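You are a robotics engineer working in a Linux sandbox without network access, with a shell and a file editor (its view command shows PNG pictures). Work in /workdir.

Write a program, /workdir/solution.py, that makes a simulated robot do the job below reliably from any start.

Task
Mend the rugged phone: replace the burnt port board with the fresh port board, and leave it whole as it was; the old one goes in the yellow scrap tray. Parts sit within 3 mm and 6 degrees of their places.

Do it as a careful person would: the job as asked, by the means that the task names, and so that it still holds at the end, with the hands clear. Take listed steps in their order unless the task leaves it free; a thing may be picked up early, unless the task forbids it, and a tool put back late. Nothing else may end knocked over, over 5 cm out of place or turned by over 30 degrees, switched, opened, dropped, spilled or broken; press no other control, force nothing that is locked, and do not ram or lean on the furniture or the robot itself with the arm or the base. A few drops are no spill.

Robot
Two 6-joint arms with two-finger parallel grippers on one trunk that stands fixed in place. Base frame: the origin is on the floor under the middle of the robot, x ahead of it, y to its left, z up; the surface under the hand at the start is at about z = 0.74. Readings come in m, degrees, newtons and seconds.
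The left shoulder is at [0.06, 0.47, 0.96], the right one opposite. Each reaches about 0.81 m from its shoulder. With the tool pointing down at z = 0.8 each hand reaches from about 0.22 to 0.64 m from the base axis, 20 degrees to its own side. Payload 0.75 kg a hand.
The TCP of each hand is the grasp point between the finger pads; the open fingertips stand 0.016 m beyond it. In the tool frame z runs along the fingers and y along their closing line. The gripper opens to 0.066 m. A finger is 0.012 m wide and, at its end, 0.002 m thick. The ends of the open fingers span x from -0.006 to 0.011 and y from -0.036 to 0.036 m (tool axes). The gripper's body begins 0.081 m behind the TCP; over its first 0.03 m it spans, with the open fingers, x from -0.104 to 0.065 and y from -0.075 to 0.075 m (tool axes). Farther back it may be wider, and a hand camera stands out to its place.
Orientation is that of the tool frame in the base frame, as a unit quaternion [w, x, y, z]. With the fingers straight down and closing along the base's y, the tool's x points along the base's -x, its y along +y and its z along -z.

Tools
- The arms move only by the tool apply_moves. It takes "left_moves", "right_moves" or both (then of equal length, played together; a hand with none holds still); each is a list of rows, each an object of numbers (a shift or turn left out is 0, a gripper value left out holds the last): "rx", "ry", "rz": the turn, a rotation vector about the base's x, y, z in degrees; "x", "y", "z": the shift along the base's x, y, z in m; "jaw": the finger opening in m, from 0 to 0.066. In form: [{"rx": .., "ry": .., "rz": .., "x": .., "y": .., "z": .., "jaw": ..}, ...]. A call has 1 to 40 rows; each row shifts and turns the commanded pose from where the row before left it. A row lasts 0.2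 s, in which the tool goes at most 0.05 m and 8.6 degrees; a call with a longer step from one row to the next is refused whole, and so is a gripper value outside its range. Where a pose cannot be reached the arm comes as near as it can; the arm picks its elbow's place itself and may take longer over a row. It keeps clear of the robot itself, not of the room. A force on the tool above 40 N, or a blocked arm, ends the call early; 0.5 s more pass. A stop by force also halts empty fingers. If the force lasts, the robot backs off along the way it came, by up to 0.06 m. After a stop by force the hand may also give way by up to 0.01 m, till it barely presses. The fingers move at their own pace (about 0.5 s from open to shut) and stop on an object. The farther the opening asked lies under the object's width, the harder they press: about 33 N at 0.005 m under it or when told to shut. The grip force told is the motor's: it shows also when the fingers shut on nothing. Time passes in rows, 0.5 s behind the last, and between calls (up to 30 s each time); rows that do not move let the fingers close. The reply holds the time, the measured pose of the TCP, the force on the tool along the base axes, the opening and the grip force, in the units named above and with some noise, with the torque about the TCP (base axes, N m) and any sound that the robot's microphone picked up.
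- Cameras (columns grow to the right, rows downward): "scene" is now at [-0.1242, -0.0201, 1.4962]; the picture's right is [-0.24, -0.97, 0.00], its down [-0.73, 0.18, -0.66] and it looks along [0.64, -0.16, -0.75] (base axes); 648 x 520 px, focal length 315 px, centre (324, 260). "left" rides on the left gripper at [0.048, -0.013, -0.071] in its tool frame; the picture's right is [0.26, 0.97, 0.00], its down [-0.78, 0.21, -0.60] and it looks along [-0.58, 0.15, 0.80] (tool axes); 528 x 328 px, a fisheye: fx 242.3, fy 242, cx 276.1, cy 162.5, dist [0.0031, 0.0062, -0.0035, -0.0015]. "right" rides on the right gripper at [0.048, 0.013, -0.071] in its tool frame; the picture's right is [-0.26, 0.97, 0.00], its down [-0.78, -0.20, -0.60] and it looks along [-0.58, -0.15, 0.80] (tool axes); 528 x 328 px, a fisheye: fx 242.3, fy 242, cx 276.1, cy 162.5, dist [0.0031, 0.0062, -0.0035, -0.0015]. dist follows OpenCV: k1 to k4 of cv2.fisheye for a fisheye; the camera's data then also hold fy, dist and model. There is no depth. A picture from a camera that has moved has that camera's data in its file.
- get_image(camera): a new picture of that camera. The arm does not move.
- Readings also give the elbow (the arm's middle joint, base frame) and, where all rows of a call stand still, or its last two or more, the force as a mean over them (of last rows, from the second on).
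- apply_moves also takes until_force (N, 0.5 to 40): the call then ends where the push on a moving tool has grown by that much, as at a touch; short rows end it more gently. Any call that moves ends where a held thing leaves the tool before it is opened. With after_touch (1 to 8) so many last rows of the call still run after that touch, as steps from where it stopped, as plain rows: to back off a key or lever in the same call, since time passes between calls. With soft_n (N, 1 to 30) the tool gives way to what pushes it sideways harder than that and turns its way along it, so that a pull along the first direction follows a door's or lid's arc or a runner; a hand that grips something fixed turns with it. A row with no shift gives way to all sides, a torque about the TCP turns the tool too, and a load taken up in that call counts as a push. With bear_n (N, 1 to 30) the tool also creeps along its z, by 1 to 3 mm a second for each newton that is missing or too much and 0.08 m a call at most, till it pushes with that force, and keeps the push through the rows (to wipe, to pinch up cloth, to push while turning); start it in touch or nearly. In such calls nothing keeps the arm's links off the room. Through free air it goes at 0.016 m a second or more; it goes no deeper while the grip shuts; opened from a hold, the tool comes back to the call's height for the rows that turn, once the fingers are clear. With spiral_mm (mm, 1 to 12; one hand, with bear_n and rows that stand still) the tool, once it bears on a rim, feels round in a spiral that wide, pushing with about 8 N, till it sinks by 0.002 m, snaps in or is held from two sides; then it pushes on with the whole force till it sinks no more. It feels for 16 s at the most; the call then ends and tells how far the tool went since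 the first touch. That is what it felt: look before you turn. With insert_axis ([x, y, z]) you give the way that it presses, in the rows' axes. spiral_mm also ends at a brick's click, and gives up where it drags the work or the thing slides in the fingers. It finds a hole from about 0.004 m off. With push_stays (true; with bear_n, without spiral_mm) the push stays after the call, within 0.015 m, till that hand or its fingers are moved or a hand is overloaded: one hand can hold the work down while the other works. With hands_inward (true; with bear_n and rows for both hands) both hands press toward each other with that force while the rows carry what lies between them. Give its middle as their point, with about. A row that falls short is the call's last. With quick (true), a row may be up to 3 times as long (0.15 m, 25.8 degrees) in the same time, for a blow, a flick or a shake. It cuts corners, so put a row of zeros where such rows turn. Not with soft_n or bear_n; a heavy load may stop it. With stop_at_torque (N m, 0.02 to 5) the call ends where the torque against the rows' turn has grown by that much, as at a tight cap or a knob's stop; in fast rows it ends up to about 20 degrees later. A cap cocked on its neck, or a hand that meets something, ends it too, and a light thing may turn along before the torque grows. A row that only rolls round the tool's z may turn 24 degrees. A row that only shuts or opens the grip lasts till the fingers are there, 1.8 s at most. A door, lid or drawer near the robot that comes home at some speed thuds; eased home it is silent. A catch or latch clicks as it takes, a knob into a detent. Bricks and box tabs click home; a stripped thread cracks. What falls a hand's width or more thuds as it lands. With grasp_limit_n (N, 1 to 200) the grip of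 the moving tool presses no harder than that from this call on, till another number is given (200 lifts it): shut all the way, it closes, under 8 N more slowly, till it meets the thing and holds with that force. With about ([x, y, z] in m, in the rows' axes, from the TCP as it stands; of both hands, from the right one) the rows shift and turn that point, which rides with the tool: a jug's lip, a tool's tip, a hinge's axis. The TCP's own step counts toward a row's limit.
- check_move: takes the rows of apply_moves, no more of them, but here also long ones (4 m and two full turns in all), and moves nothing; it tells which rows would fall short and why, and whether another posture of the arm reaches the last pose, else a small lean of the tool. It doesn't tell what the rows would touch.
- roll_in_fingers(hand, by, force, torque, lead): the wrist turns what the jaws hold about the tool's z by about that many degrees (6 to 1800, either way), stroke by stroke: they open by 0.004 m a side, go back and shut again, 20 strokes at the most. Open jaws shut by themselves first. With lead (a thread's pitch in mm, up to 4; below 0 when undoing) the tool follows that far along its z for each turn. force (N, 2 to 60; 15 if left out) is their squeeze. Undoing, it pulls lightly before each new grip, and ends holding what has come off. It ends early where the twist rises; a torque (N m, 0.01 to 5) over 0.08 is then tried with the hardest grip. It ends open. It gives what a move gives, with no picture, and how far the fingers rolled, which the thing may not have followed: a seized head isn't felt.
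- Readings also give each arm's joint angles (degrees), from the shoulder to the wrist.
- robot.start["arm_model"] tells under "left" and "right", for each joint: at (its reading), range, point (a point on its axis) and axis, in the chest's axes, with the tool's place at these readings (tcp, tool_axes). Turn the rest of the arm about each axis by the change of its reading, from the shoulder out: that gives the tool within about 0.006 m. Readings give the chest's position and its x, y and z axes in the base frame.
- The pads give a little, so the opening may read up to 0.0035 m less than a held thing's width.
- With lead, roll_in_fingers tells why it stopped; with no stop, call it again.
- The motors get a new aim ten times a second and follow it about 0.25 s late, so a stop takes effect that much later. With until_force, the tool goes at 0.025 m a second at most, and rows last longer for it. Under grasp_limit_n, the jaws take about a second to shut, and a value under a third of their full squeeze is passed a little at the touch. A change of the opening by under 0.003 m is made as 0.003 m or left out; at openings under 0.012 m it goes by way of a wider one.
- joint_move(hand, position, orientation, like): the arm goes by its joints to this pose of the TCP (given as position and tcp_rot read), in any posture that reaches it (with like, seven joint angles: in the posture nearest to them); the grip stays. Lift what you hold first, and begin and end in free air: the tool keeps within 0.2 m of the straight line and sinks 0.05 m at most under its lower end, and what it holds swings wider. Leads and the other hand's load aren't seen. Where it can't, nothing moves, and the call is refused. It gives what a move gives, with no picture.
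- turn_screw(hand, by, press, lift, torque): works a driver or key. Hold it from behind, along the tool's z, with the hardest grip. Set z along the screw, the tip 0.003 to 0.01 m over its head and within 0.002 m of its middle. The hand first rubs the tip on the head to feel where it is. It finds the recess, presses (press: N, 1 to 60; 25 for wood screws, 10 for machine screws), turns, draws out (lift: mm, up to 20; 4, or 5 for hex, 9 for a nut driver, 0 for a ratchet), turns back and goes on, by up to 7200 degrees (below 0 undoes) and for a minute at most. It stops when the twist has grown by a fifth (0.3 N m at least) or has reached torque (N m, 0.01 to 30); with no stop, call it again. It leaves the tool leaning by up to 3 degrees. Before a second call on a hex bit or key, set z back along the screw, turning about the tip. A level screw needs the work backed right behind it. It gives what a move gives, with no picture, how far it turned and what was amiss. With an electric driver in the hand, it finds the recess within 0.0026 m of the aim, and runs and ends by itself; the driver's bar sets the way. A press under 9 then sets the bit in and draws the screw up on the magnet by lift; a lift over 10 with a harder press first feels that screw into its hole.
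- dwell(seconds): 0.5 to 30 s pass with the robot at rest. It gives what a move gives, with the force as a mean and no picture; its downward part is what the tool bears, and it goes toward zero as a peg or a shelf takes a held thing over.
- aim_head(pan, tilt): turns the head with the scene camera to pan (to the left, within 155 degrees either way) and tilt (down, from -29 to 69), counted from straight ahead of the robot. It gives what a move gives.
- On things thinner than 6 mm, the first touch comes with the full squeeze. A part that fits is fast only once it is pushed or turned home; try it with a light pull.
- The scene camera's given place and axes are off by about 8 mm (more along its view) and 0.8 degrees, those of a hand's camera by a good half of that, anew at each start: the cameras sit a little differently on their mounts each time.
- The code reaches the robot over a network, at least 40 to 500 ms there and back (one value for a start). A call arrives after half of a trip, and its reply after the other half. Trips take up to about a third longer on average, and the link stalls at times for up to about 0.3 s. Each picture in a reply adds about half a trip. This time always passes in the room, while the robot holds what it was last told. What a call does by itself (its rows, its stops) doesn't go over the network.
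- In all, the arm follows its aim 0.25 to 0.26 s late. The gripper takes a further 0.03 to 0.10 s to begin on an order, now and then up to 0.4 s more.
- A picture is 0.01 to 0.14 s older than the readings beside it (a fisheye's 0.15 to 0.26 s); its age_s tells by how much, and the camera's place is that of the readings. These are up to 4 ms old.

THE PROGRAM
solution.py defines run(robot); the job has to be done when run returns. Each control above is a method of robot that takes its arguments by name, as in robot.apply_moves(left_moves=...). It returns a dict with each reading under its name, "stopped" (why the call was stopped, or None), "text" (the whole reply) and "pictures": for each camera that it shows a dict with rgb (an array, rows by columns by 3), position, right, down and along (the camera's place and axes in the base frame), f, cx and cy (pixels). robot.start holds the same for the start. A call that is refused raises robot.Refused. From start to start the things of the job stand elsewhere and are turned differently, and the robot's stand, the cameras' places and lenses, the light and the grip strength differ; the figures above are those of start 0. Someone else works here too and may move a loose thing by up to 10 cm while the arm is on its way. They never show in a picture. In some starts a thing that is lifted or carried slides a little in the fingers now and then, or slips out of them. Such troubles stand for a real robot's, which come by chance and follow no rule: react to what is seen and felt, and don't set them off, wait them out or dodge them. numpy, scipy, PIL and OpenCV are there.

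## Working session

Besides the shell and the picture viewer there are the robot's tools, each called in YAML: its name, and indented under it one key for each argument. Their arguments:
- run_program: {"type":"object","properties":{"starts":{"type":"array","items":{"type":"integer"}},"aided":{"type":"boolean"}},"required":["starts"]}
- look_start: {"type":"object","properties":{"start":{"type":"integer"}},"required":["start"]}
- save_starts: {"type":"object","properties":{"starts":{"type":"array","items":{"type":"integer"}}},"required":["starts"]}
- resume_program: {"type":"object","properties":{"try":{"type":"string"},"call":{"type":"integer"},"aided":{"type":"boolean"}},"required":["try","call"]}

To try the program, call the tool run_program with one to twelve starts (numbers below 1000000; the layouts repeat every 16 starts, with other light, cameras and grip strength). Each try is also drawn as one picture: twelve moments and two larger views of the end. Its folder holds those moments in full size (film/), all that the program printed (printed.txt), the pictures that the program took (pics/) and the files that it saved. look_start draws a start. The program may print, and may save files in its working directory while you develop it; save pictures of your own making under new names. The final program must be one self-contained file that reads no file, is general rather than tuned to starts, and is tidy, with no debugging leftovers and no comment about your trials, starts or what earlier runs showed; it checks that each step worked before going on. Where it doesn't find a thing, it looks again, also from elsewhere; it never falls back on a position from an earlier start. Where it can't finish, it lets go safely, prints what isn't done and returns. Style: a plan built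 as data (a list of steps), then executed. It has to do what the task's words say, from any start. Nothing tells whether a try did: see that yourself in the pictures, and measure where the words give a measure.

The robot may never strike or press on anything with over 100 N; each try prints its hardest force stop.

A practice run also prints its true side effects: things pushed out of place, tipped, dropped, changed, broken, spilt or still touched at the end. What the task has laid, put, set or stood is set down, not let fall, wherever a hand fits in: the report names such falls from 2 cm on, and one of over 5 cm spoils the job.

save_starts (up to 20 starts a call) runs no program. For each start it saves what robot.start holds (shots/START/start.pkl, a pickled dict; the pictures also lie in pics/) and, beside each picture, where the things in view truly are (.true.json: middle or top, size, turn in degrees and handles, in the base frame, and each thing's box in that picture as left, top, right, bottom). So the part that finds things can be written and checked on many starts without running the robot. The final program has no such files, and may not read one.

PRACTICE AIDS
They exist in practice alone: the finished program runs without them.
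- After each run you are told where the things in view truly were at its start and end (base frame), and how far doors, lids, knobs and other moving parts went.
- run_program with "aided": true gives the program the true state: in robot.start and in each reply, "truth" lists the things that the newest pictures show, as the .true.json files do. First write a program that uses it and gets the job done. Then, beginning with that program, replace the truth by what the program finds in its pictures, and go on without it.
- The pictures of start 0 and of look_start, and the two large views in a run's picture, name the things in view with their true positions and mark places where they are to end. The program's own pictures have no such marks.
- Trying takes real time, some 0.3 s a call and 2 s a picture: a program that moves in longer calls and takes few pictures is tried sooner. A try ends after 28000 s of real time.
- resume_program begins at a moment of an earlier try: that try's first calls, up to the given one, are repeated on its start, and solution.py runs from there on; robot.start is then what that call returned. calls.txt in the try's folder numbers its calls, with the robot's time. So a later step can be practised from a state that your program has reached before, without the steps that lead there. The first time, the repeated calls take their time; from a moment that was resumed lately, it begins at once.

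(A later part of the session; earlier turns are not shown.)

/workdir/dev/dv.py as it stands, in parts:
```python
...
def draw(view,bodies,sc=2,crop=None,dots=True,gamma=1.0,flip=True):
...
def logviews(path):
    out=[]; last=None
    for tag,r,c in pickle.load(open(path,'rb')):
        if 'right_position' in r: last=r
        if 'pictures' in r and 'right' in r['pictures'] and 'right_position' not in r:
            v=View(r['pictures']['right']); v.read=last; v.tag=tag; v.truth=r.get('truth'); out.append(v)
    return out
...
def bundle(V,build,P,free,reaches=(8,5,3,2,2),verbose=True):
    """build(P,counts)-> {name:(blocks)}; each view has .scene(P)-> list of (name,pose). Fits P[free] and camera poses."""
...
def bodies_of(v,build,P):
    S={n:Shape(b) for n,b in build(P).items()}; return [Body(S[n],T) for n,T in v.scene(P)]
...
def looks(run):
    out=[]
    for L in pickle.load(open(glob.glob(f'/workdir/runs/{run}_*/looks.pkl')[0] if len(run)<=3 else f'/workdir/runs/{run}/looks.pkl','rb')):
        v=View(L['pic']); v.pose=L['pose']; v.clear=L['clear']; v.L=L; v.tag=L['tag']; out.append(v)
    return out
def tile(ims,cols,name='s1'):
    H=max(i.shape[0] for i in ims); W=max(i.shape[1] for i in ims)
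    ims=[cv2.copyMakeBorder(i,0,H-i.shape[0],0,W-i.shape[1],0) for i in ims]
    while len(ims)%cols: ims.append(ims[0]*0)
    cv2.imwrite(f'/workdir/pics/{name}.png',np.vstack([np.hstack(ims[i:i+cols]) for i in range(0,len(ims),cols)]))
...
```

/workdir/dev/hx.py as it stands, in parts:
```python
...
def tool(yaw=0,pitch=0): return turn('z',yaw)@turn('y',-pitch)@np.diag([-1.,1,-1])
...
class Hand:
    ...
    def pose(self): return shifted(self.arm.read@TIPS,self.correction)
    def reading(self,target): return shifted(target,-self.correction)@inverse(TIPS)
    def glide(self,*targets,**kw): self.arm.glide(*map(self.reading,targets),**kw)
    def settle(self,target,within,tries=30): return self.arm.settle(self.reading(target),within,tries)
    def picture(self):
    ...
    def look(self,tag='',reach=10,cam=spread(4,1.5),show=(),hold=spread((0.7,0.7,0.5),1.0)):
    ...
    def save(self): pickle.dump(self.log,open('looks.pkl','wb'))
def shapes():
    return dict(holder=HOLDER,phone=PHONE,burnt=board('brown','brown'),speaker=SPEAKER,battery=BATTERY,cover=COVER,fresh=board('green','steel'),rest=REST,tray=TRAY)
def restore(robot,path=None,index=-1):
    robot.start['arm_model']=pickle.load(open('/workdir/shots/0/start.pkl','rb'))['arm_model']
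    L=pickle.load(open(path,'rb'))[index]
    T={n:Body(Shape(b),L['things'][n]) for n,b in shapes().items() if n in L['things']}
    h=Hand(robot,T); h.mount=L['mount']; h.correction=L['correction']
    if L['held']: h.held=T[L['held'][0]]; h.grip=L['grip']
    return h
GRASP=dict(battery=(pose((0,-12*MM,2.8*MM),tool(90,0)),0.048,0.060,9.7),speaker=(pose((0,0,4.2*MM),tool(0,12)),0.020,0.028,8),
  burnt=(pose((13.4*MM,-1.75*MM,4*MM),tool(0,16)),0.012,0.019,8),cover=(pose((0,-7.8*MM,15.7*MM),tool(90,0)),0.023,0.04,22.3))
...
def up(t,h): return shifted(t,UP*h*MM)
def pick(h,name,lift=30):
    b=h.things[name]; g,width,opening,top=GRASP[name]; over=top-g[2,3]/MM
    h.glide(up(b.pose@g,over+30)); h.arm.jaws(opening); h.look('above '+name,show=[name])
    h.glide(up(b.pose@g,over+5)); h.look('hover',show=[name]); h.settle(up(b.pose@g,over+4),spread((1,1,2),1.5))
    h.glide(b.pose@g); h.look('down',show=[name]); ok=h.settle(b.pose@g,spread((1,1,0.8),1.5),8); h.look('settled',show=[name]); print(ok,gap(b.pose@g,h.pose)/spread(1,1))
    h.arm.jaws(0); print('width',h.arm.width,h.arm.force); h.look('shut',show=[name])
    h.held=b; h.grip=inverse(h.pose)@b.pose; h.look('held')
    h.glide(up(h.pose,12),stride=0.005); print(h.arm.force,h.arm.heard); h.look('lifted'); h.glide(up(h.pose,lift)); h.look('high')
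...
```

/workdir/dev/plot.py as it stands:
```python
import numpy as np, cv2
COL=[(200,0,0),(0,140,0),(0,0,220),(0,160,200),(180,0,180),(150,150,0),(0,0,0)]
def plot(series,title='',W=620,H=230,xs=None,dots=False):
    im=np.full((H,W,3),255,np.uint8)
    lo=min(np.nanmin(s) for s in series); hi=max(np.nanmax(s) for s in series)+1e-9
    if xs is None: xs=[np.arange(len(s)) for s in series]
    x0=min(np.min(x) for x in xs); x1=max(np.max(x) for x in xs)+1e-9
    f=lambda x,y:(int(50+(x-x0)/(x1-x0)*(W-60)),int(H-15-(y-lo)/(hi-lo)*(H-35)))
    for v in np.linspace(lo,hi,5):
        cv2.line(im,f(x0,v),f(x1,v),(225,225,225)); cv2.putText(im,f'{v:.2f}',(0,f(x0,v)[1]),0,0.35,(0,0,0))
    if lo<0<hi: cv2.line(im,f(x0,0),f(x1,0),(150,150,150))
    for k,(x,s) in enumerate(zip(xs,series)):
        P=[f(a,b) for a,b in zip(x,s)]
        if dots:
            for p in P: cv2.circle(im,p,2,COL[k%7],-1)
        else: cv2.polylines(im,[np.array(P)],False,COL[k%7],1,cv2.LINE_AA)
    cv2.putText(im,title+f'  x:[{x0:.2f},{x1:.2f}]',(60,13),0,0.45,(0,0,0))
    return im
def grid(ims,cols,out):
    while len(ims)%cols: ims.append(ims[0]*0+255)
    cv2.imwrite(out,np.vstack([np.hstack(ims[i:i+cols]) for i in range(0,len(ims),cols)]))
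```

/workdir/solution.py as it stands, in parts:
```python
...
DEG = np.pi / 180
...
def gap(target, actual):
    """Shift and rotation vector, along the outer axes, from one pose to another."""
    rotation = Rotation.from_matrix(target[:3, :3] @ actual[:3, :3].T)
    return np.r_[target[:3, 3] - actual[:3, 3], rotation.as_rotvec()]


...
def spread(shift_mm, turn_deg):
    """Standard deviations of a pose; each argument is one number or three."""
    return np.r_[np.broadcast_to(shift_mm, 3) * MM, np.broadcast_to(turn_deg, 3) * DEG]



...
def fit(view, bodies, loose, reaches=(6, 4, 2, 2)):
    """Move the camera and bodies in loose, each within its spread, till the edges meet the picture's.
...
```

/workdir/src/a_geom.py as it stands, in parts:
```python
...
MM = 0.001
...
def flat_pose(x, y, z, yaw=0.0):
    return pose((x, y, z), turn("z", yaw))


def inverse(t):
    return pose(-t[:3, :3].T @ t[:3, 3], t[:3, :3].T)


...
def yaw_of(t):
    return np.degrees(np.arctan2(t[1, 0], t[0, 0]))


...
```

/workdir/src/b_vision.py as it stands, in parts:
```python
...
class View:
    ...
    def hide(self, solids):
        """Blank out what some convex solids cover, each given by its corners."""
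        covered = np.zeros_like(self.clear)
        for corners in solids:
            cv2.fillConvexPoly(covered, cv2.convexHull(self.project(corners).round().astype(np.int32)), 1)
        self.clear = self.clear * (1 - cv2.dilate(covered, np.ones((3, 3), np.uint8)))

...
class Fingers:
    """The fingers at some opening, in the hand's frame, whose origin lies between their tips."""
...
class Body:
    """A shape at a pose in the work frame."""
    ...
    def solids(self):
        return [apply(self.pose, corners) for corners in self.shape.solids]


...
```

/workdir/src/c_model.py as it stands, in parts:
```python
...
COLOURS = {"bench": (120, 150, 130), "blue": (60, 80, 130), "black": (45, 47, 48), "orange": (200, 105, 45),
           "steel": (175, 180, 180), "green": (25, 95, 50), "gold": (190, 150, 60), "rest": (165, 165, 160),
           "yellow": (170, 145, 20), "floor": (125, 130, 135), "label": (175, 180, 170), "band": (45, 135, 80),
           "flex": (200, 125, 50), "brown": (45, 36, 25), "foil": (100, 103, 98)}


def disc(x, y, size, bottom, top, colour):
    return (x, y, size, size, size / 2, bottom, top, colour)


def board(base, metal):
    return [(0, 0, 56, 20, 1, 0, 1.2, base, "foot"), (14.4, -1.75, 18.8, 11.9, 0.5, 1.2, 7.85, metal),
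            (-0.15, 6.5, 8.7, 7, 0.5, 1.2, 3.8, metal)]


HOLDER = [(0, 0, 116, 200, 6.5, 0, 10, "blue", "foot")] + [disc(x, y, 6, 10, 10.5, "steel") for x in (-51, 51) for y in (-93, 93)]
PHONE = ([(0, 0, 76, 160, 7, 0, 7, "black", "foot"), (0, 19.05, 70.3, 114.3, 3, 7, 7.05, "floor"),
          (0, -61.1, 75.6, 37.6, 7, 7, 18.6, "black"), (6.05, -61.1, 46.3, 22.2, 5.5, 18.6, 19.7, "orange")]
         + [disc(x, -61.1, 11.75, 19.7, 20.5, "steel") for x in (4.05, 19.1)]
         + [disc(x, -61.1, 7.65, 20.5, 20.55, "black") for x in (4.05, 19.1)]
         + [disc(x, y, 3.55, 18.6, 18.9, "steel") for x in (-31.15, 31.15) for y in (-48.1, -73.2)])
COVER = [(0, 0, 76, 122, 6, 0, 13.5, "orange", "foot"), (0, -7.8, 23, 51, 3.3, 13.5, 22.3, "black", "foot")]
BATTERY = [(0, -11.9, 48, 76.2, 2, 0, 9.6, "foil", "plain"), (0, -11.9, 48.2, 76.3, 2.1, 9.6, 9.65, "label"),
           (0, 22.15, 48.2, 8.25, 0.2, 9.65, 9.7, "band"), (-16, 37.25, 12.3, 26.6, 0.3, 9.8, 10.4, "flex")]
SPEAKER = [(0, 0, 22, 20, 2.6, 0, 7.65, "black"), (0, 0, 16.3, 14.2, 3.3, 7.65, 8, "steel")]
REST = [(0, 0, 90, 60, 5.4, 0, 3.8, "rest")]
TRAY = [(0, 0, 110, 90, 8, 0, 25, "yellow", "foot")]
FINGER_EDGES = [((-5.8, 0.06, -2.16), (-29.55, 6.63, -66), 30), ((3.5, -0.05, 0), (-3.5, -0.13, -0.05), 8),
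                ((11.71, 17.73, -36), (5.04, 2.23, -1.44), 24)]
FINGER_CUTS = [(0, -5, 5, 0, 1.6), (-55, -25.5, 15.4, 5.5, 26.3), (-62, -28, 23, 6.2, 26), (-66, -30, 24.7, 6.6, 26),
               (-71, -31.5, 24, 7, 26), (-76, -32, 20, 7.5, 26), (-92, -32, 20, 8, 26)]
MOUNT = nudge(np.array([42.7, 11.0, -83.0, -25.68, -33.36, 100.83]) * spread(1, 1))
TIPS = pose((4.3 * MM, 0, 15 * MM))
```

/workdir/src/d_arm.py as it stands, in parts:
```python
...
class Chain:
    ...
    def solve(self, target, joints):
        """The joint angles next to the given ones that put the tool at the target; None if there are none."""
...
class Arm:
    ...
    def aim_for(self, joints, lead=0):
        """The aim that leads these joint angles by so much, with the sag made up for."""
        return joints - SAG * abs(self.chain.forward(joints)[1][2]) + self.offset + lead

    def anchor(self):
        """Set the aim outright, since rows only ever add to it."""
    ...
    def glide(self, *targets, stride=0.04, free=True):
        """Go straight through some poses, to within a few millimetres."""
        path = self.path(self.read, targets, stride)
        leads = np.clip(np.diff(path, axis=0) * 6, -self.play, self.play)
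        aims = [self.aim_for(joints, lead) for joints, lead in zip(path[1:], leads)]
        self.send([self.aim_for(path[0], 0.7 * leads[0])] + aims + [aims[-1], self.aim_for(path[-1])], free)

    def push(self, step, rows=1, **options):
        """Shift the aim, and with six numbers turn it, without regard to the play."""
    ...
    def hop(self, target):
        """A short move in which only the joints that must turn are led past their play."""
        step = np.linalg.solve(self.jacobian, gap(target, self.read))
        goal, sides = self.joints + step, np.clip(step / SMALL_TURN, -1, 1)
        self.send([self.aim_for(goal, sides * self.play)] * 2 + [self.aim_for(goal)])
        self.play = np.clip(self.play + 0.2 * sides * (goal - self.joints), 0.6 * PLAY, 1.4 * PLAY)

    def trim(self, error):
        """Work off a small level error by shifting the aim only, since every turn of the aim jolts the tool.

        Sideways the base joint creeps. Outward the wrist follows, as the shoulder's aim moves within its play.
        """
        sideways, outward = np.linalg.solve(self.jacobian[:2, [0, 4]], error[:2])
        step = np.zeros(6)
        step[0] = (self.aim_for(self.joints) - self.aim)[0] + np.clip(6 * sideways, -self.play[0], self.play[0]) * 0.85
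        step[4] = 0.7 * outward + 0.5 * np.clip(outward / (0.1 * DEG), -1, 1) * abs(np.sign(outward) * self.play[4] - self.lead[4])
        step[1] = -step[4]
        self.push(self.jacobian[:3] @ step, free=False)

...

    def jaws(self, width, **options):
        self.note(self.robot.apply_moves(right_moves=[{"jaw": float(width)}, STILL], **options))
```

View /workdir/pics/s1.png

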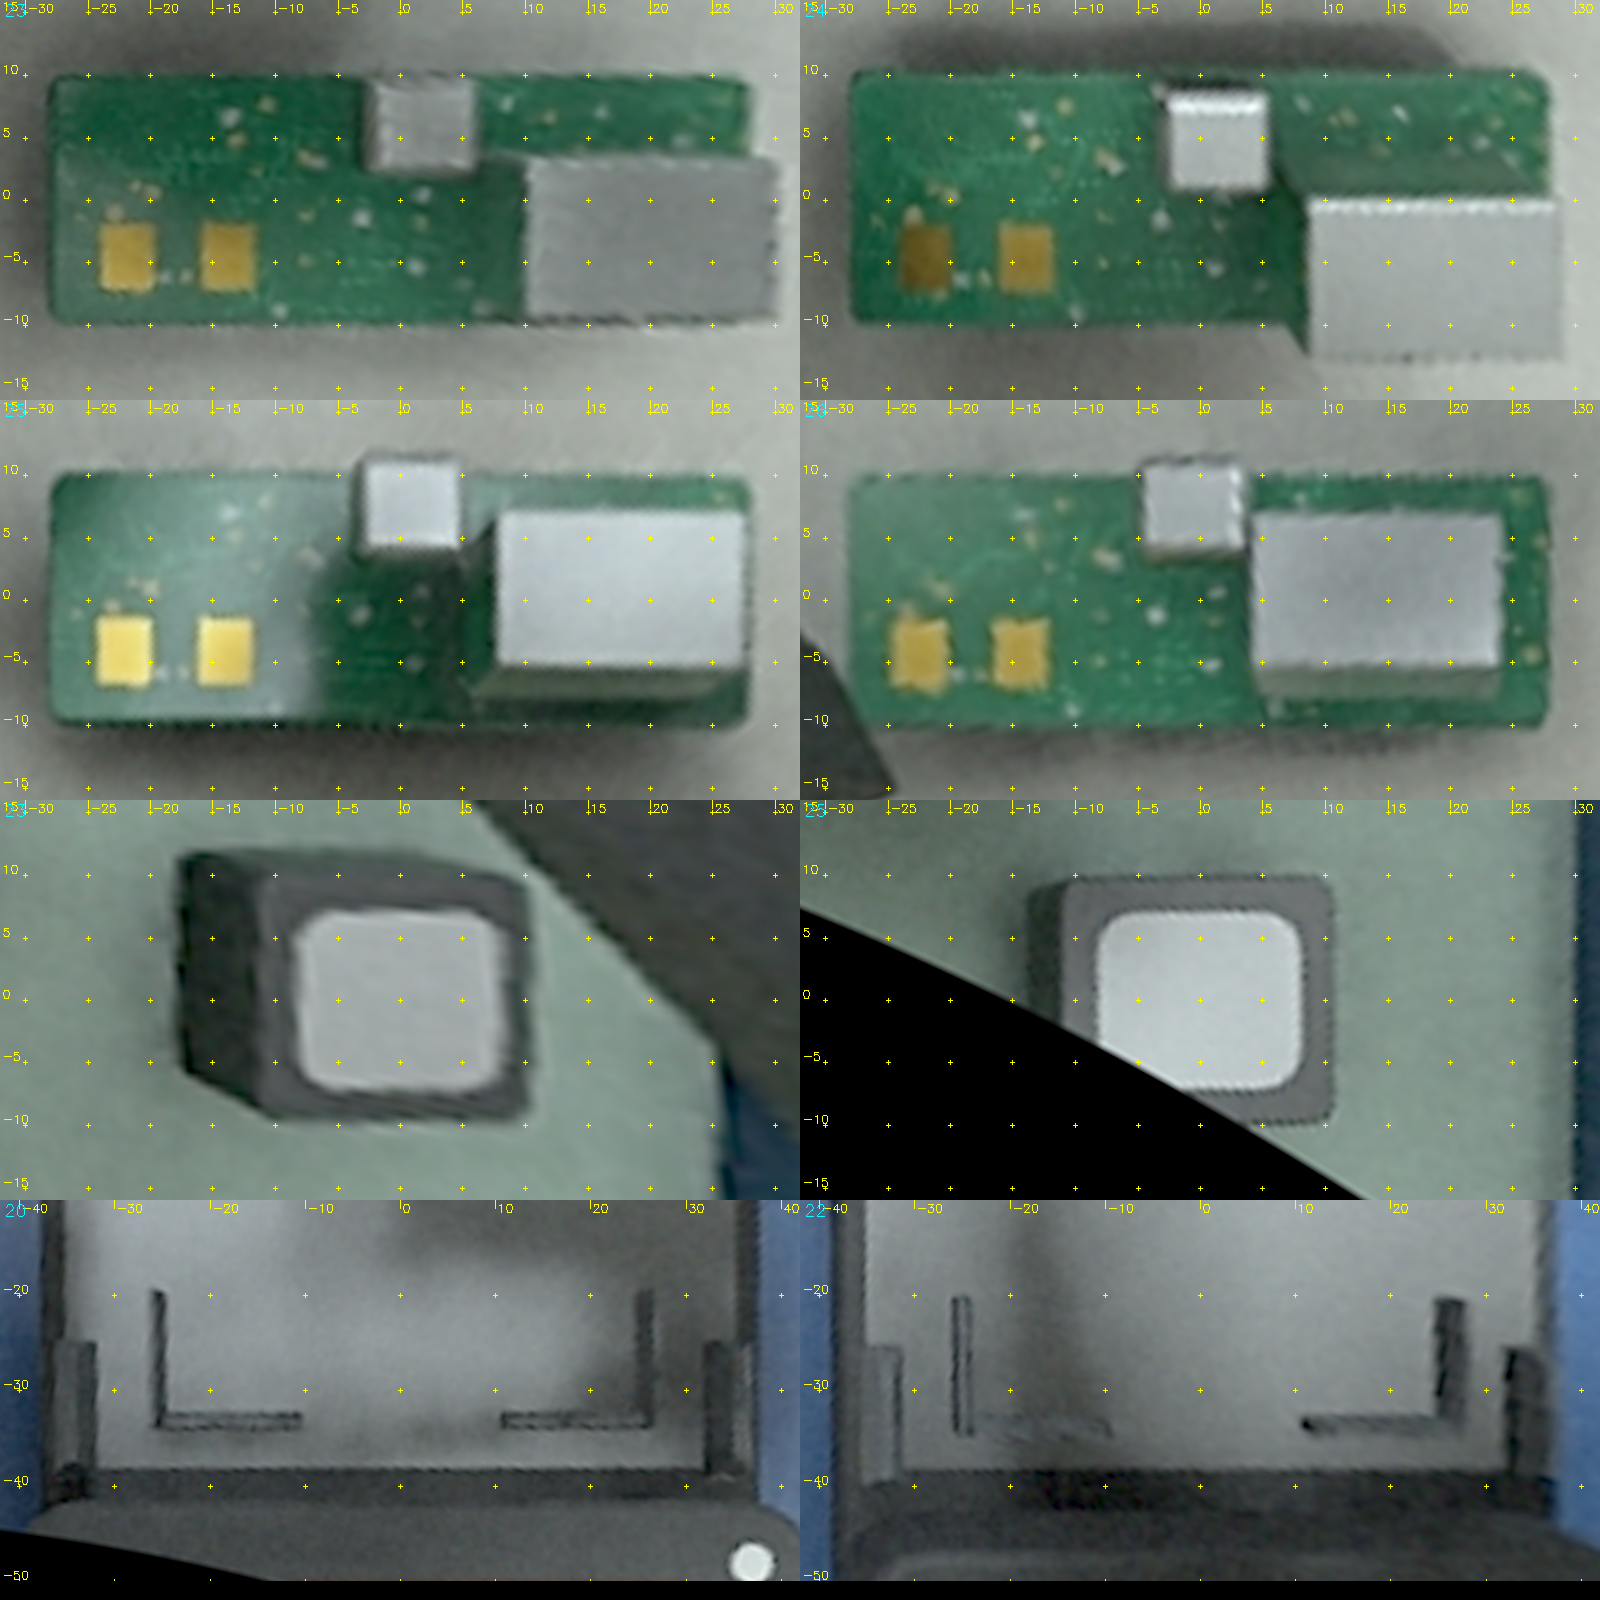

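```bash
cd /workdir; cat > /tmp/b2.py <<'E'
exec(open('/workdir/dev/dv.py').read())
COLOURS['rib']=(62,64,66)
V=[v for v in looks('024') if v.tag in('empty','fresh','end','off')]
T=flat_pose(0.5,-0.135,0.74); L=V[-1].L['things']
P={}
for n in ('phone','battery','speaker','burnt','rest','fresh','tray','cover'):
    k=np.mean([np.r_[v.L['things'][n][:2,3]/MM,yaw_of(v.L['things'][n])] for v in V],0); P.update({n+'_x':k[0],n+'_y':k[1],n+'_a':k[2]})
Z=dict(phone=0.75,battery=0.74,speaker=0.74,burnt=0.744,rest=0.74,fresh=0.752,tray=0.74,cover=0.74)
def scene(P): return [('holder',T)]+[(n,flat_pose(P[n+'_x']*MM,P[n+'_y']*MM,Z[n]+(P['fz']*MM if n=='fresh' else 0),P[n+'_a'])) for n in Z]
for v in V: v.scene=scene
V0=logviews('/workdir/runs/010_start0/log.pkl'); P0,PP=pickle.load(open('/tmp/b1.pkl','rb'))
M=V[0].L['mount']
def scene0(P):
    Ph=T@flat_pose(P['px']*MM,P['py']*MM,0.01,P['pa'])
    return [('holder',T),('phone',Ph),('battery',Ph@flat_pose(P['bx']*MM,P['by']*MM,7*MM,P['ba'])),('speaker',Ph@flat_pose(P['sx']*MM,P['sy']*MM,P['szz']*MM)),('burnt',Ph@flat_pose(P['ox']*MM,P['oy']*MM,7*MM)),
       ('cover',flat_pose(P['cx']*MM,P['cy']*MM,0.74,P['ca']))]+[s for s in scene(P) if s[0] in('rest','fresh','tray')]
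for v,p in zip(V0,PP): v.pose=p; v.scene=scene0; v.hide(Body(Fingers(v.read['right_grip_width']),p@inverse(M)).solids())
def brackets(y,w,l,c,t,ax,ay,h):
    out=[]
    for sx in (-1,1):
        for sy in (-1,1):
            out+=[(sx*(w/2+c+t-ax/2),y+sy*(l/2+c+t/2),ax,t,0,7,7+h,'rib','foot'),(sx*(w/2+c+t/2),y+sy*(l/2+c+t-ay/2),t,ay,0,7,7+h,'rib','foot')]
    return out
def build(P):
    g=type('G',(),P)
    board=lambda a,b,c:[(0,0,g.pw,g.pl,1,0,g.pcb,a),(g.canx,g.cany,g.canw,g.canl,0.3,g.pcb,g.canz-0.05,a,'plain'),(g.canx,g.cany,g.canw,g.canl,0.3,g.canz-0.05,g.canz,b),(g.ux,g.uy,g.uw,g.ul,0.5,g.pcb,g.uz-0.05,a,'plain'),(g.ux,g.uy,g.uw,g.ul,0.5,g.uz-0.05,g.uz,b)]+[(x,g.gy,g.gw,g.gl2,0.2,g.pcb,g.gz,c) for x in (g.g1,g.g2)]
    return dict(holder=[(0,0,116,200,g.hr,0,10,'blue','foot')]+[disc(x,y,g.scd,10,g.scz,'steel') for x in (-g.scx,g.scx) for y in (-g.scy,g.scy)],
      phone=[(0,0,76,160,7,0,7,'black','foot'),(0,g.fly,g.flw,g.fll,g.flr,7,7.05,'floor'),(0,g.iy,g.iw,g.il,g.ir,7,g.iz,'black'),(g.plx,g.ply,g.plw,g.pll,g.plr,g.iz,g.plz,'orange')]+
         [disc(x,g.ly,g.ld,g.plz,g.lz,'steel') for x in (g.l1,g.l2)]+[disc(x,g.ly,g.le,g.lz,g.lz+0.05,'black') for x in (g.l1,g.l2)]
         +[disc(s*g.dx,y,g.dd,g.iz,g.iz+0.3,'steel') for s in (-1,1) for y in (g.dy1,g.dy2)]
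         +brackets(g.k1y,56,20,g.k1c,g.k1t,g.k1ax,g.k1ay,g.k1h)+brackets(g.k2y,48,76,g.k2c,g.k2t,g.k2ax,g.k2ay,g.k2h)
         +[(g.k3x,g.k1y+s*(10+g.k3c+g.k3t/2),g.k3w,g.k3t,0,7,7+g.k3h,'rib','foot') for s in (-1,1)]
         +[(s*g.k4x,y,g.k4w,g.k4l,0,7,7+g.k4h,'rib','foot') for s in (-1,1) for y in (g.k4y1,g.k4y2)],
      battery=[(0,-50+g.bl/2,48,g.bl,g.br,0,g.bz-0.05,'foil','plain'),(0,-50+g.bl/2,g.bw,g.bl,g.br,g.bz-0.05,g.bz,'label'),(0,-50+g.bl-g.gl/2,g.bw,g.gl,0.2,g.bz,g.bz+0.05,'band'),(g.tbx,g.tby,g.tbw,g.tbl,0.3,g.tbz-0.6,g.tbz,'flex')],
      speaker=[(0,0,g.spw,g.spl,g.sr,0,g.sz,'black','foot'),(g.six,0,g.sw,g.sl,g.sr2,g.sz,g.sz2,'steel')],
      burnt=board('brown','brown','brown')[:5],fresh=board('green','steel','gold'),
      rest=[(0,0,90,60,g.rr,0,g.rz,'rest')],
      tray=[(0,0,110,90,g.tr,0,25,'yellow','foot')],
      cover=[(0,0,g.cw,g.cl,g.cr,0,g.ch,'orange','foot'),(0,g.hy,g.hw,g.hl,g.hrr,g.ch,g.hz,'black','foot')])
P.update(px=0.1,py=0,pa=0.1,bx=0,by=18,ba=-0.2,sx=-16.2,sy=62,szz=8.4,ox=0,oy=62,cx=536.6,cy=-307.6,ca=-87.6,fz=0,hr=6.5,scd=6,scz=10.5,scx=51,scy=93,pw=56,pl=20,
  pcb=1.2,canx=14.4,cany=-1.75,canw=18.8,canl=11.9,canz=7.85,ux=0,uy=6.5,uw=8,ul=7,uz=4,g1=-22,g2=-14,gy=-4.5,gw=4.2,gl2=5.3,gz=1.5,fly=19.05,flw=70.3,fll=114.3,flr=3,iy=-61.1,iw=75.6,il=37.6,ir=7,iz=18.6,plx=6.05,ply=-61.1,plw=46.3,pll=22.2,plr=5.5,plz=19.7,
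  l1=4.05,l2=19.1,ly=-61.1,ld=11.75,le=7.65,lz=20.5,dx=31.15,dy1=-48.1,dy2=-73.2,dd=3.55,bl=76.3,bw=48.2,br=2,bz=9.65,gl=8.25,tbx=-16,tby=37.25,tbw=12.3,tbl=26.6,tbz=10.4,spw=22,spl=20,six=0,sr=2.6,sz=7.65,sw=16.3,sl=14.2,sr2=3.3,sz2=8,rr=5.4,rz=3.8,tr=8,
  k1y=62,k1c=0.6,k1t=1.3,k1ax=10.3,k1ay=9,k1h=2,k2y=6,k2c=0.6,k2t=1.3,k2ax=15.5,k2ay=14,k2h=2,k3x=-12.3,k3c=0.6,k3t=1.3,k3w=14,k3h=3.3,k4x=33.5,k4w=3,k4l=13,k4h=4,k4y1=-32,k4y2=70,
  cw=76,cl=122,cr=6,ch=13.5,hy=-7.8,hw=23,hl=51,hrr=3.3,hz=22.3)
if __name__=='__main__':
  fix=('tr','ir','flr'); V=V+V0
  P=bundle(V,build,P,[k for k in P if k not in fix],(3,2,2,2))
  pickle.dump((P,[v.pose for v in V]),open('/tmp/b2.pkl','wb'))
  tile([draw(V[i],bodies_of(V[i],build,P),2.6,crop=(100,0,400,260),gamma=0.6) for i in (1,4,6,11)],2)
E
time python3 /tmp/b2.py
```

```text
reach 3 median 0.216 inl 0.788
reach 2 median 0.191 inl 0.803
reach 2 median 0.19 inl 0.804
reach 2 median 0.19 inl 0.804
phone_x=500.31±0.04, phone_y=-134.90±0.06, phone_a=-0.04±0.03, battery_x=390.58±0.16, battery_y=-294.05±0.20, battery_a=-90.34±0.23, speaker_x=406.12±0.06, speaker_y=-125.12±0.07, speaker_a=0.79±0.45, burnt_x=348.88±1.83, burnt_y=-205.63±1.83, burnt_a=0.02±1.83, rest_x=359.48±0.05, rest_y=-70.46±0.07, rest_a=29.51±0.07, fresh_x=359.44±0.08, fresh_y=-70.48±0.09, fresh_a=29.42±0.13, tray_x=347.36±0.09, tray_y=-207.55±0.10, tray_a=0.09±0.11, cover_x=534.60±0.14, cover_y=-311.13±0.19, cover_a=-90.45±0.13, px=0.15±0.03, py=0.03±0.06, pa=0.15±0.03, bx=0.01±0.04, by=17.78±0.07, ba=-0.24±0.06, sx=-16.33±0.06, sy=61.88±0.08, szz=8.40±0.10, ox=-0.18±0.10, oy=61.75±0.08, cx=536.66±0.12, cy=-307.97±0.18, ca=-87.60±0.10, fz=-0.04±0.13, hr=6.02±0.22, scd=6.20±0.13, scz=10.52±0.13, scx=51.10±0.09, scy=93.68±0.12, pw=56.39±0.12, pl=20.27±0.07, pcb=1.13±0.12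, canx=14.69±0.09, cany=-1.78±0.08, canw=18.69±0.13, canl=11.59±0.12, canz=7.73±0.11, ux=0.17±0.12, uy=6.37±0.12, uw=7.62±0.21, ul=6.99±0.21, uz=4.08±0.17, g1=-22.07±0.12, g2=-14.03±0.12, gy=-4.47±0.11, gw=4.21±0.14, gl2=5.30±0.17, gz=1.68±0.16, fly=19.00±0.05, flw=70.27±0.04, fll=114.39±0.06, iy=-61.15±0.07, iw=75.49±0.10, il=37.58±0.07, iz=18.49±0.06, plx=6.01±0.05, ply=-61.20±0.07, plw=46.25±0.10, pll=22.15±0.06, plr=5.50±0.20, plz=19.60±0.06, l1=4.02±0.06, l2=19.06±0.06, ly=-61.22±0.07, ld=11.74±0.07, le=7.67±0.08, lz=20.38±0.07, dx=31.11±0.09, dy1=-48.29±0.13, dy2=-73.40±0.15, dd=3.54±0.12, bl=76.30±0.08, bw=48.15±0.06, br=2.10±0.35, bz=9.62±0.05, gl=8.21±0.07, tbx=-16.03±0.08, tby=37.24±0.09, tbw=12.35±0.10, tbl=26.58±0.14, tbz=10.44±0.08, spw=21.84±0.09, spl=19.86±0.11, six=-0.03±0.06, sr=2.36±0.27, sz=7.81±0.08, sw=16.24±0.11, sl=14.14±0.14, sr2=3.41±0.25, sz2=8.13±0.08, rr=5.23±0.24, rz=3.83±0.07, k1y=62.10±0.05, k1c=0.60±0.04, k1t=1.40±0.05, k1ax=10.42±0.10, k1ay=8.86±0.09, k1h=2.90±0.06, k2y=5.90±0.05, k2c=0.52±0.03, k2t=1.47±0.04, k2ax=15.51±0.09, k2ay=13.84±0.08, k2h=2.60±0.06, k3x=-12.12±0.16, k3c=0.61±0.07, k3t=1.78±0.09, k3w=13.44±0.30, k3h=4.31±0.14, k4x=33.22±0.04, k4w=2.32±0.08, k4l=12.38±0.18, k4h=4.73±0.09, k4y1=-31.58±0.13, k4y2=70.07±0.14, cw=76.51±0.29, cl=121.58±0.19, cr=5.33±0.40, ch=12.87±0.07, hy=-7.76±0.17, hw=23.67±0.25, hl=51.69±0.34, hrr=3.37±0.60, hz=21.56±0.12
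real	1m31.269s
user	1m32.703s
sys	0m0.920s
```

View /workdir/pics/s1.png

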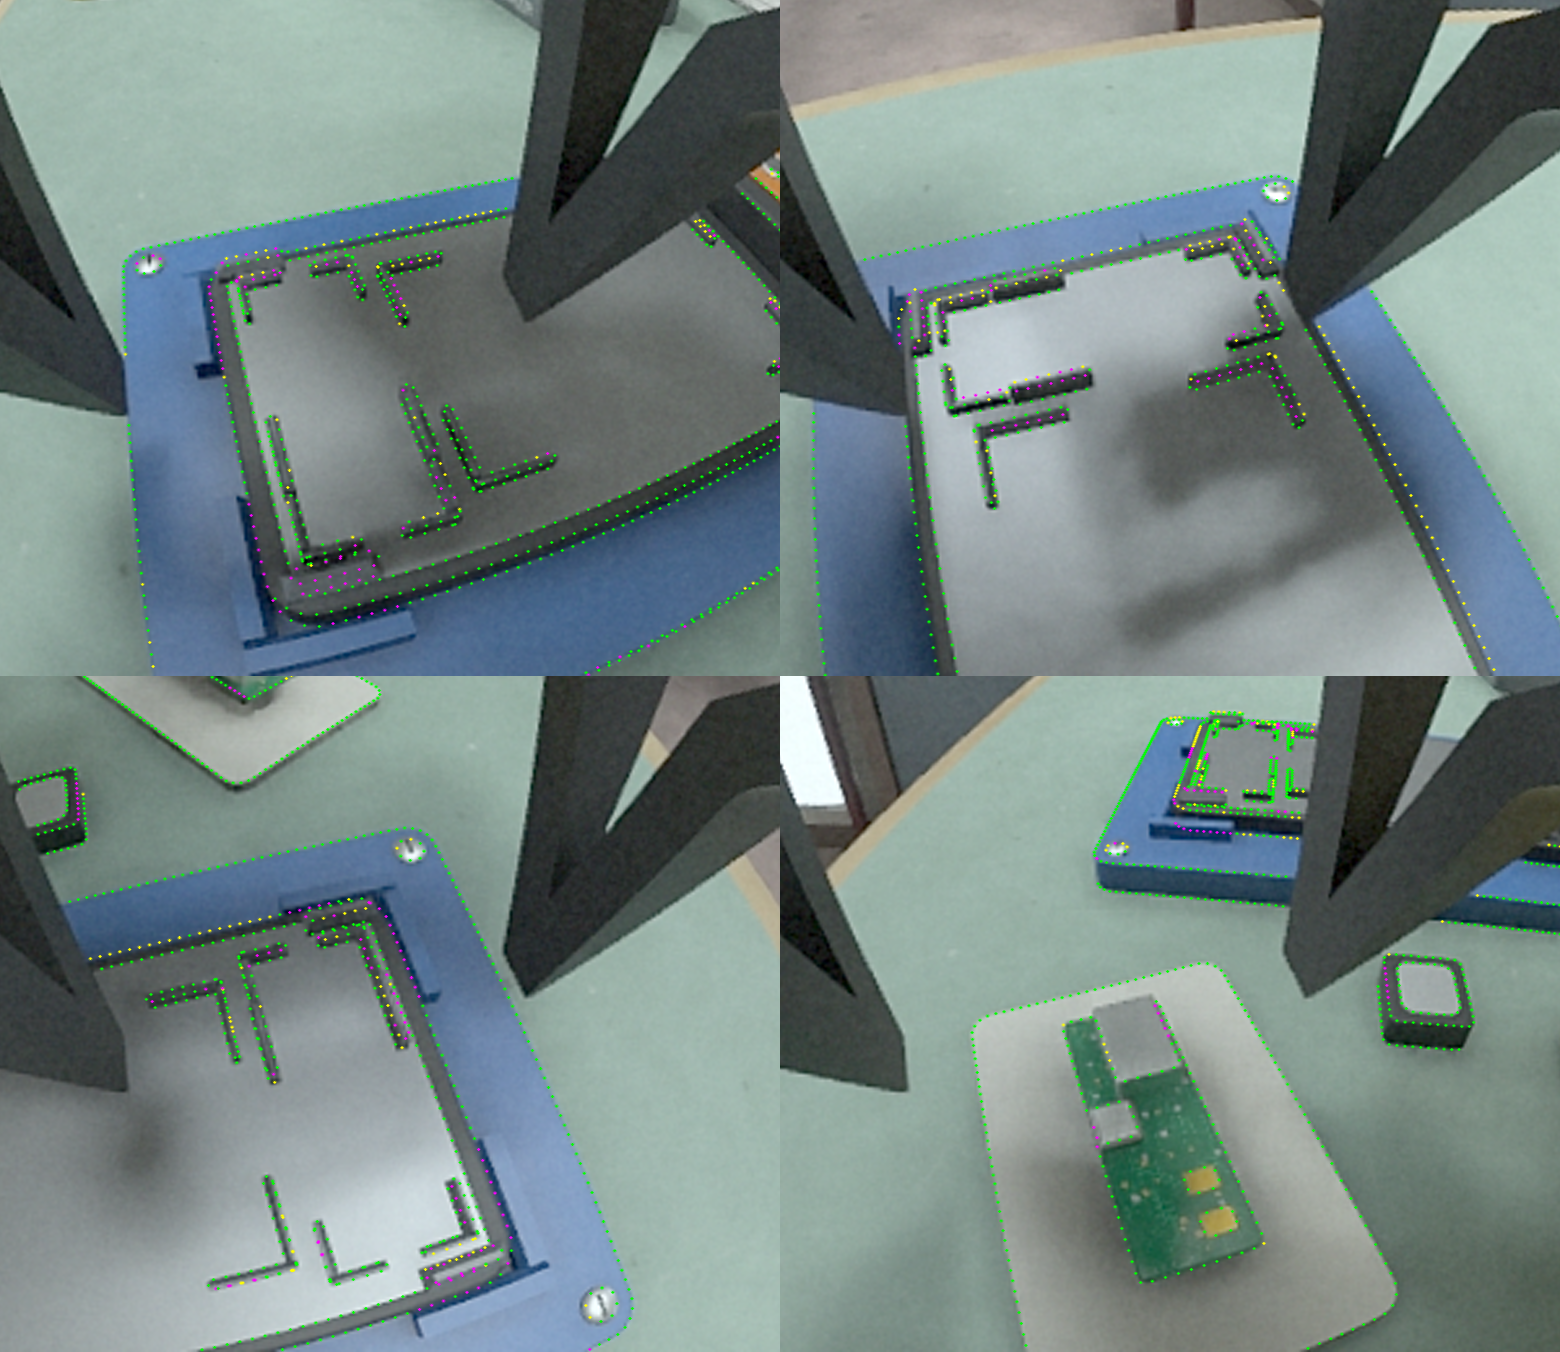

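```bash
cd /workdir; python3 - <<'E'
m=open('src/c_model.py').read()
a=m.index('def disc('); b=m.index('FINGER_EDGES')
m=m[:a]+'''def disc(x, y, size, bottom, top, colour):
    return (x, y, size, size, size / 2, bottom, top, colour)


def capped(x, y, width, length, radius, bottom, top, side, colour):
    return [(x, y, width, length, radius, bottom, top - 0.05, side, "plain"),
            (x, y, width, length, radius, top - 0.05, top, colour)]


def rib(x, y, width, length, height):
    return (x, y, width, length, 0, 7, 7 + height, "rib", "foot")


def brackets(y, width, length, across, along, height):
    """Four corner brackets, 1.4 mm thick, round a pocket."""
    w, l = width / 2 + 1.4, length / 2 + 1.4
    return [block for i in (-1, 1) for j in (-1, 1) for block in (
        rib(i * (w - across / 2), y + j * (l - 0.7), across, 1.4, height),
        rib(i * (w - 0.7), y + j * (l - along / 2), 1.4, along, height))]


def board(base, metal):
    return ([(0, 0, 56.3, 20.2, 1, 0, 1.15, base)] + capped(14.7, -1.8, 18.7, 11.6, 0.3, 1.15, 7.75, base, metal)
            + capped(0.15, 6.4, 7.6, 7, 0.5, 1.15, 4.1, base, metal))


HOLDER = ([(0, 0, 116, 200, 6, 0, 10, "blue", "foot")]
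          + [disc(x, y, 6.2, 10, 10.5, "steel") for x in (-51.1, 51.1) for y in (-93.6, 93.6)])
PHONE = ([(0, 0, 75.8, 159.8, 7, 0, 7, "black", "foot"), (0, 19, 70.3, 114.4, 1, 7, 7.05, "floor"),
          (0, -61.15, 75.5, 37.6, 7, 7, 18.5, "black"), (6, -61.2, 46.25, 22.15, 5.5, 18.5, 19.6, "orange")]
         + [disc(x, -61.2, 11.75, 19.6, 20.4, "steel") for x in (4, 19.05)]
         + [disc(x, -61.2, 7.65, 20.4, 20.45, "black") for x in (4, 19.05)]
         + [disc(x, y, 3.55, 18.5, 18.8, "steel") for x in (-31.1, 31.1) for y in (-48.3, -73.4)]
         + brackets(62.05, 57.2, 21.2, 10.4, 8.9, 2.85) + brackets(5.95, 49.05, 77.05, 15.5, 13.85, 2.6)
         + [rib(-12.1, y, 13.5, 1.75, 4.3) for y in (50.55, 73.55)]
         + [rib(x, y, 2.4, 12.4, 4.7) for x in (-33.25, 33.25) for y in (-31.6, 70.1)])
COVER = [(0, 0, 76.2, 121.8, 5.5, 0, 12.9, "orange", "foot"), (0, -7.8, 23.6, 51.6, 3.3, 12.9, 21.6, "black", "foot")]
BATTERY = (capped(0, -11.9, 48.15, 76.3, 2.1, 0, 9.6, "foil", "label")
           + [(0, 22.15, 48.15, 8.2, 0.2, 9.6, 9.65, "band"), (-16, 37.2, 12.35, 26.6, 0.3, 9.85, 10.45, "flex")])
SPEAKER = [(0, 0, 21.85, 19.85, 2.4, 0, 7.8, "black", "foot"), (0, 0, 16.25, 14.15, 3.4, 7.8, 8.1, "steel")]
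BURNT = board("brown", "brown")
FRESH = board("green", "steel") + [(x, -4.5, 4.2, 5.3, 0.2, 1.15, 1.65, "gold") for x in (-22.05, -14.05)]
REST = [(0, 0, 90, 60, 5.2, 0, 3.85, "rest")]
TRAY = [(0, 0, 110, 90, 8, 0, 25, "yellow", "foot")]
'''+m[b:]
m=m.replace('"foil": (100, 103, 98)}','"foil": (100, 103, 98), "rib": (62, 64, 66)}')
open('src/c_model.py','w').write(m)
s=open('src/d_arm.py').read()
a=s.index('    def trim(self'); b=s.index('    def jaws(')
s=s[:a]+'''    def trim(self, error, point):
        """Work off a small level error of a point by shifting the aim only, since every turn of the aim jolts the tool.

        Sideways the base joint creeps. Outward the wrist follows, as the shoulder's aim moves within its play.
        """
        rates = self.jacobian[:3] + np.cross(self.jacobian[3:].T, point - self.read[:3, 3]).T
        sideways, outward = np.linalg.solve(rates[:2, [0, 4]], error[:2])
        step = np.zeros(6)
        step[0] = (self.aim_for(self.joints) - self.aim)[0] + np.clip(6 * sideways, -self.play[0], self.play[0]) * 0.85
        step[4] = 0.7 * outward + 0.5 * np.clip(outward / (0.1 * DEG), -1, 1) * abs(np.sign(outward) * self.play[4] - self.lead[4])
        step[1] = -step[4]
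        self.push(self.jacobian[:3] @ step, free=False)

    def settle(self, target, frame, within, tries):
        """Bring a frame that rides on the tool to where it is with the tool at the target, within six bounds."""
        for _ in range(tries):
            error = gap(target @ frame, self.read @ frame)
            off = abs(error) > within
            TRACE(self, error, off)
            if not off.any():
                return True
            if off[2:].any() or np.linalg.norm(error[:2]) > 3 * MM:
                self.hop(target)
            else:
                self.trim(error, (self.read @ frame)[:3, 3])
        return False

'''+s[b:]
open('src/d_arm.py','w').write(s)
h=open('dev/hx.py').read()
h=h.replace("def settle(self,target,within,tries=30): return self.arm.settle(self.reading(target),within,tries)","""def settle(self,target,within,tries=30,frame=np.eye(4)):
        LOG.clear(); ok=self.arm.settle(self.reading(target),TIPS@frame,within,tries); print('   settle',ok,' '.join(LOG)); return ok""")
h=h.replace("burnt=board('brown','brown')","burnt=BURNT").replace("fresh=board('green','steel')","fresh=FRESH")
h+='''
LOG=[]
def TRACE(a,e,off): LOG.append('%s%.1f,%.1f,%.1f,%.1f'%('H' if off[2:].any() else '',*(e/spread(1,1))[[0,1,2,5]]))
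SEAT=dict(fresh=((0,62,7),2.85,0.45),speaker=((-16,62,8.3),3.0,1.0),battery=((0,17.9,7),2.6,0.3),cover=((0,19,7),4.7,0.25))
def truth(v,name):
    key=dict(fresh='fresh port board',speaker='speaker module',battery='large battery',cover='orange back cover',phone='rugged phone')[name]
    return [(t['centre'],t['yaw'],t['tilt'],t['foot_top_z']) for t in v.truth or [] if t['name']==key]
def seat(h,name,off=(0,0,0),over=1.3,opening=None):
    p,ribs,yaw=SEAT[name]; b=h.things[name]
    def goal(z): return h.things['phone'].pose@flat_pose(*(np.add(p,(off[0],off[1],ribs+z))*MM),off[2])
    h.glide(up(goal(25),0)@inverse(h.grip)); h.look('over seat')
    h.glide(goal(over+1)@inverse(h.grip),stride=0.01)
    tol=spread((0.25,0.25,1.2),(1.2,1.2,yaw))
    for k in range(6):
        v=h.look('hover'); e=gap(goal(over),b.pose)
        if (abs(e)<tol*1.3).all(): break
        h.settle(goal(over)@inverse(h.grip),tol,20,h.grip)
    print('RELEASE error',e/spread(1,1),truth(v,name))
    h.arm.jaws(opening or GRASP[name][2]); h.held=None; b.pose=h.things['phone'].pose@pose(np.array(p)*MM)
    v=h.look('released',show=[name]); bodies=list(h.things.values()); p0=b.pose.copy(); q=fit(v,bodies,{b:spread((1,1,1),(4,2,1))},(5,3,2))
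    print('RESULT',gap(b.pose,h.things['phone'].pose@pose(np.array(p)*MM))/spread(1,1),q[b],truth(v,name),h.arm.heard); b.pose=p0
'''
open('dev/hx.py','w').write(h)
E
tail -1 runs/024_start0/calls.txt
cat > dev/e20.py <<'E'
def run(robot):
    h=restore(robot,'/workdir/runs/024_start0/looks.pkl')
    try:
        h.arm.anchor()
        for off in ((0,0,0),(0,0,0),(0.8,0,0),(0,0.8,0)):
            pick(h,'fresh',25); seat(h,'fresh',off); h.glide(up(h.pose,20))
        h.look('end')
    finally: h.save()
E
cat src/{a_geom,c_model,b_vision,d_arm}.py dev/hx.py dev/e20.py > solution.py
```

```text
202 245.9 s get_image
```

resume_program:
  try: "024_start0"
  call: 202
  aided: true

```text
start 0: the program ran to its end; ended at 423 s after 172 calls; force stops 0; side effects: none; picture: runs/025_start0/film.png
truly, at the start (base frame, m): fresh port board middle [0.36, -0.071, 0.756], turned -150.0 degrees; orange back cover middle [0.5, -0.116, 0.768], turned 180.0 degrees; yellow scrap tray top [0.35, -0.205, 0.744], turned -180.0 degrees; leaflet middle [0.529, -0.468, 0.873], turned 174.0 degrees; yellow scrap tray middle [0.35, -0.205, 0.752], turned -180.0 degrees; rugged phone middle [0.5, -0.135, 0.759], turned 180.0 degrees; board rest middle [0.36, -0.071, 0.746], turned -150.0 degrees
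truly, at the end (base frame, m): fresh port board middle [0.5, -0.072, 0.761], turned -180.0 degrees; speaker module middle [0.406, -0.125, 0.744], turned -179.0 degrees; large battery middle [0.391, -0.294, 0.745], turned 90.0 degrees; orange back cover middle [0.534, -0.31, 0.751], turned 90.0 degrees; burnt port board middle [0.349, -0.206, 0.748], turned 180.0 degrees; yellow scrap tray top [0.35, -0.205, 0.744], turned 180.0 degrees; rugged phone middle [0.5, -0.135, 0.759], turned -180.0 degrees; board rest middle [0.36, -0.071, 0.746], turned -150.0 degrees; yellow scrap tray middle [0.35, -0.205, 0.752], turned 180.0 degrees; yellow plug middle [0.822, -0.133, 0.745], turned -180.0 degrees; yellow lead middle [0.85, -0.042, 0.743]; yellow plug middle [0.878, -0.133, 0.745], turned 180.0 degrees; leaflet middle [0.529, -0.468, 0.873], turned 174.0 degrees; blue plug middle [0.922, -0.129, 0.744], turned -180.0 degrees; blue lead middle [0.95, -0.041, 0.742]
   fresh [-0.05 61.73  7.    0.   -0.   -0.36]
True [ 0.99 -0.32  0.06 -0.07 -0.28 -0.16]
width 0.0108 [4.8 4.4 0.5]
392 shut tips [13.06 60.54 11.33] dcorr [-0.21 -0.09 -0.02  0.05 -0.02  0.01] holder:1.00/91 phone:0.84/858 cover:0.99/175 fresh:0.76/90
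     fresh [ 0.72 62.27  7.    0.   -0.   -0.  ]
392 held tips [13.05 60.55 11.39] dcorr [ 0.05 -0.02  0.06  0.03 -0.03 -0.02] holder:1.00/91 phone:0.86/825 cover:0.99/175 fresh:0.77/88
     in hand [12.74 -1.89  3.2 ] at [ 0.42 62.4   7.75 -0.05 -1.95  0.16]
[ 1.3  2.9 -1.8] []
395 lifted tips [14.22 62.17 23.64] dcorr [ 0.71  0.8   0.28  0.16 -0.29  0.04] holder:0.97/104 phone:0.88/853 cover:1.00/260 fresh:0.73/88
     in hand [12.52 -1.87  3.49] at [ 1.84 64.   19.68  0.8  -2.28  0.44]
397 high tips [14.65 62.47 54.46] dcorr [-0.96 -0.81 -0.35 -0.29  0.12  0.03] holder:0.98/183 phone:0.88/805 cover:0.93/357 fresh:0.78/88
     in hand [12.51 -1.84  3.72] at [ 2.26 64.27 50.36  0.85 -1.91  0.44]
399 over seat tips [13.54 59.38 39.02] dcorr [ 0.04 -0.   -0.28 -0.2  -0.02 -0.13] holder:0.94/168 phone:0.89/836 cover:0.97/363 fresh:0.80/88
     in hand [12.46 -1.88  3.8 ] at [ 1.08 61.24 35.23 -0.13  0.05  0.03]
401 hover tips [11.76 60.42 14.15] dcorr [0.47 0.04 0.07 0.11 0.1  0.01] holder:0.98/104 phone:0.86/835 cover:0.98/195 fresh:0.76/88
     in hand [12.54 -1.88  3.76] at [-0.82 62.36 10.53  0.14  0.61 -0.21]
   settle True 0.8,0.4,0.6,0.3 0.6,0.3,0.6,0.3 H-0.7,-1.2,-1.4,0.2 -1.8,0.3,-1.1,0.1 H-0.8,1.3,-1.3,0.1 -0.5,0.7,-0.2,-0.0 -0.4,0.9,-0.6,0.2 -0.5,0.6,-0.8,0.1 H-0.5,-0.5,-1.6,0.2 H-1.1,-1.1,-2.4,0.1 -0.6,-1.0,-0.2,-0.2 0.3,-0.4,-0.3,-0.1 0.4,-0.2,-0.3,-0.1 0.3,-0.1,-0.5,-0.1 0.1,-0.4,-0.3,-0.1 0.1,-0.3,-0.3,-0.1 0.1,-0.2,-0.3,-0.1
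419 hover tips [12.55 61.08 15.37] dcorr [ 0.09 -0.04  0.21  0.09 -0.04  0.04] holder:0.99/102 phone:0.86/846 cover:0.99/196 fresh:0.86/88
     in hand [12.65 -1.84  3.74] at [-0.11 62.99 11.7   0.    0.29 -0.32]
RELEASE error [ 0.11 -0.19 -0.55  0.   -0.29  0.32] [([0.5, -0.072, 0.766], 180.0, 1, [0.761, 0.77])]
420 released tips [11.67 59.83 15.26] dcorr [-0.29 -0.05 -0.39 -0.08  0.09 -0.03] holder:0.99/101 phone:0.85/890 cover:0.99/191 fresh:0.82/116
     fresh [ 0.12 62.29  7.   -0.   -0.   -0.26]
RESULT [-0.13  0.41  0.31  1.3  -0.16 -0.09] (np.float64(0.8173913043478261), 115) [([0.5, -0.072, 0.761], -180.0, 0, [0.757, 0.765])] []
423 end tips [13.14 61.11 34.95] dcorr [ 0.45  1.03  0.39  0.12 -0.35  0.25] holder:0.98/153 phone:0.87/976 cover:0.99/347 fresh:0.86/118
```

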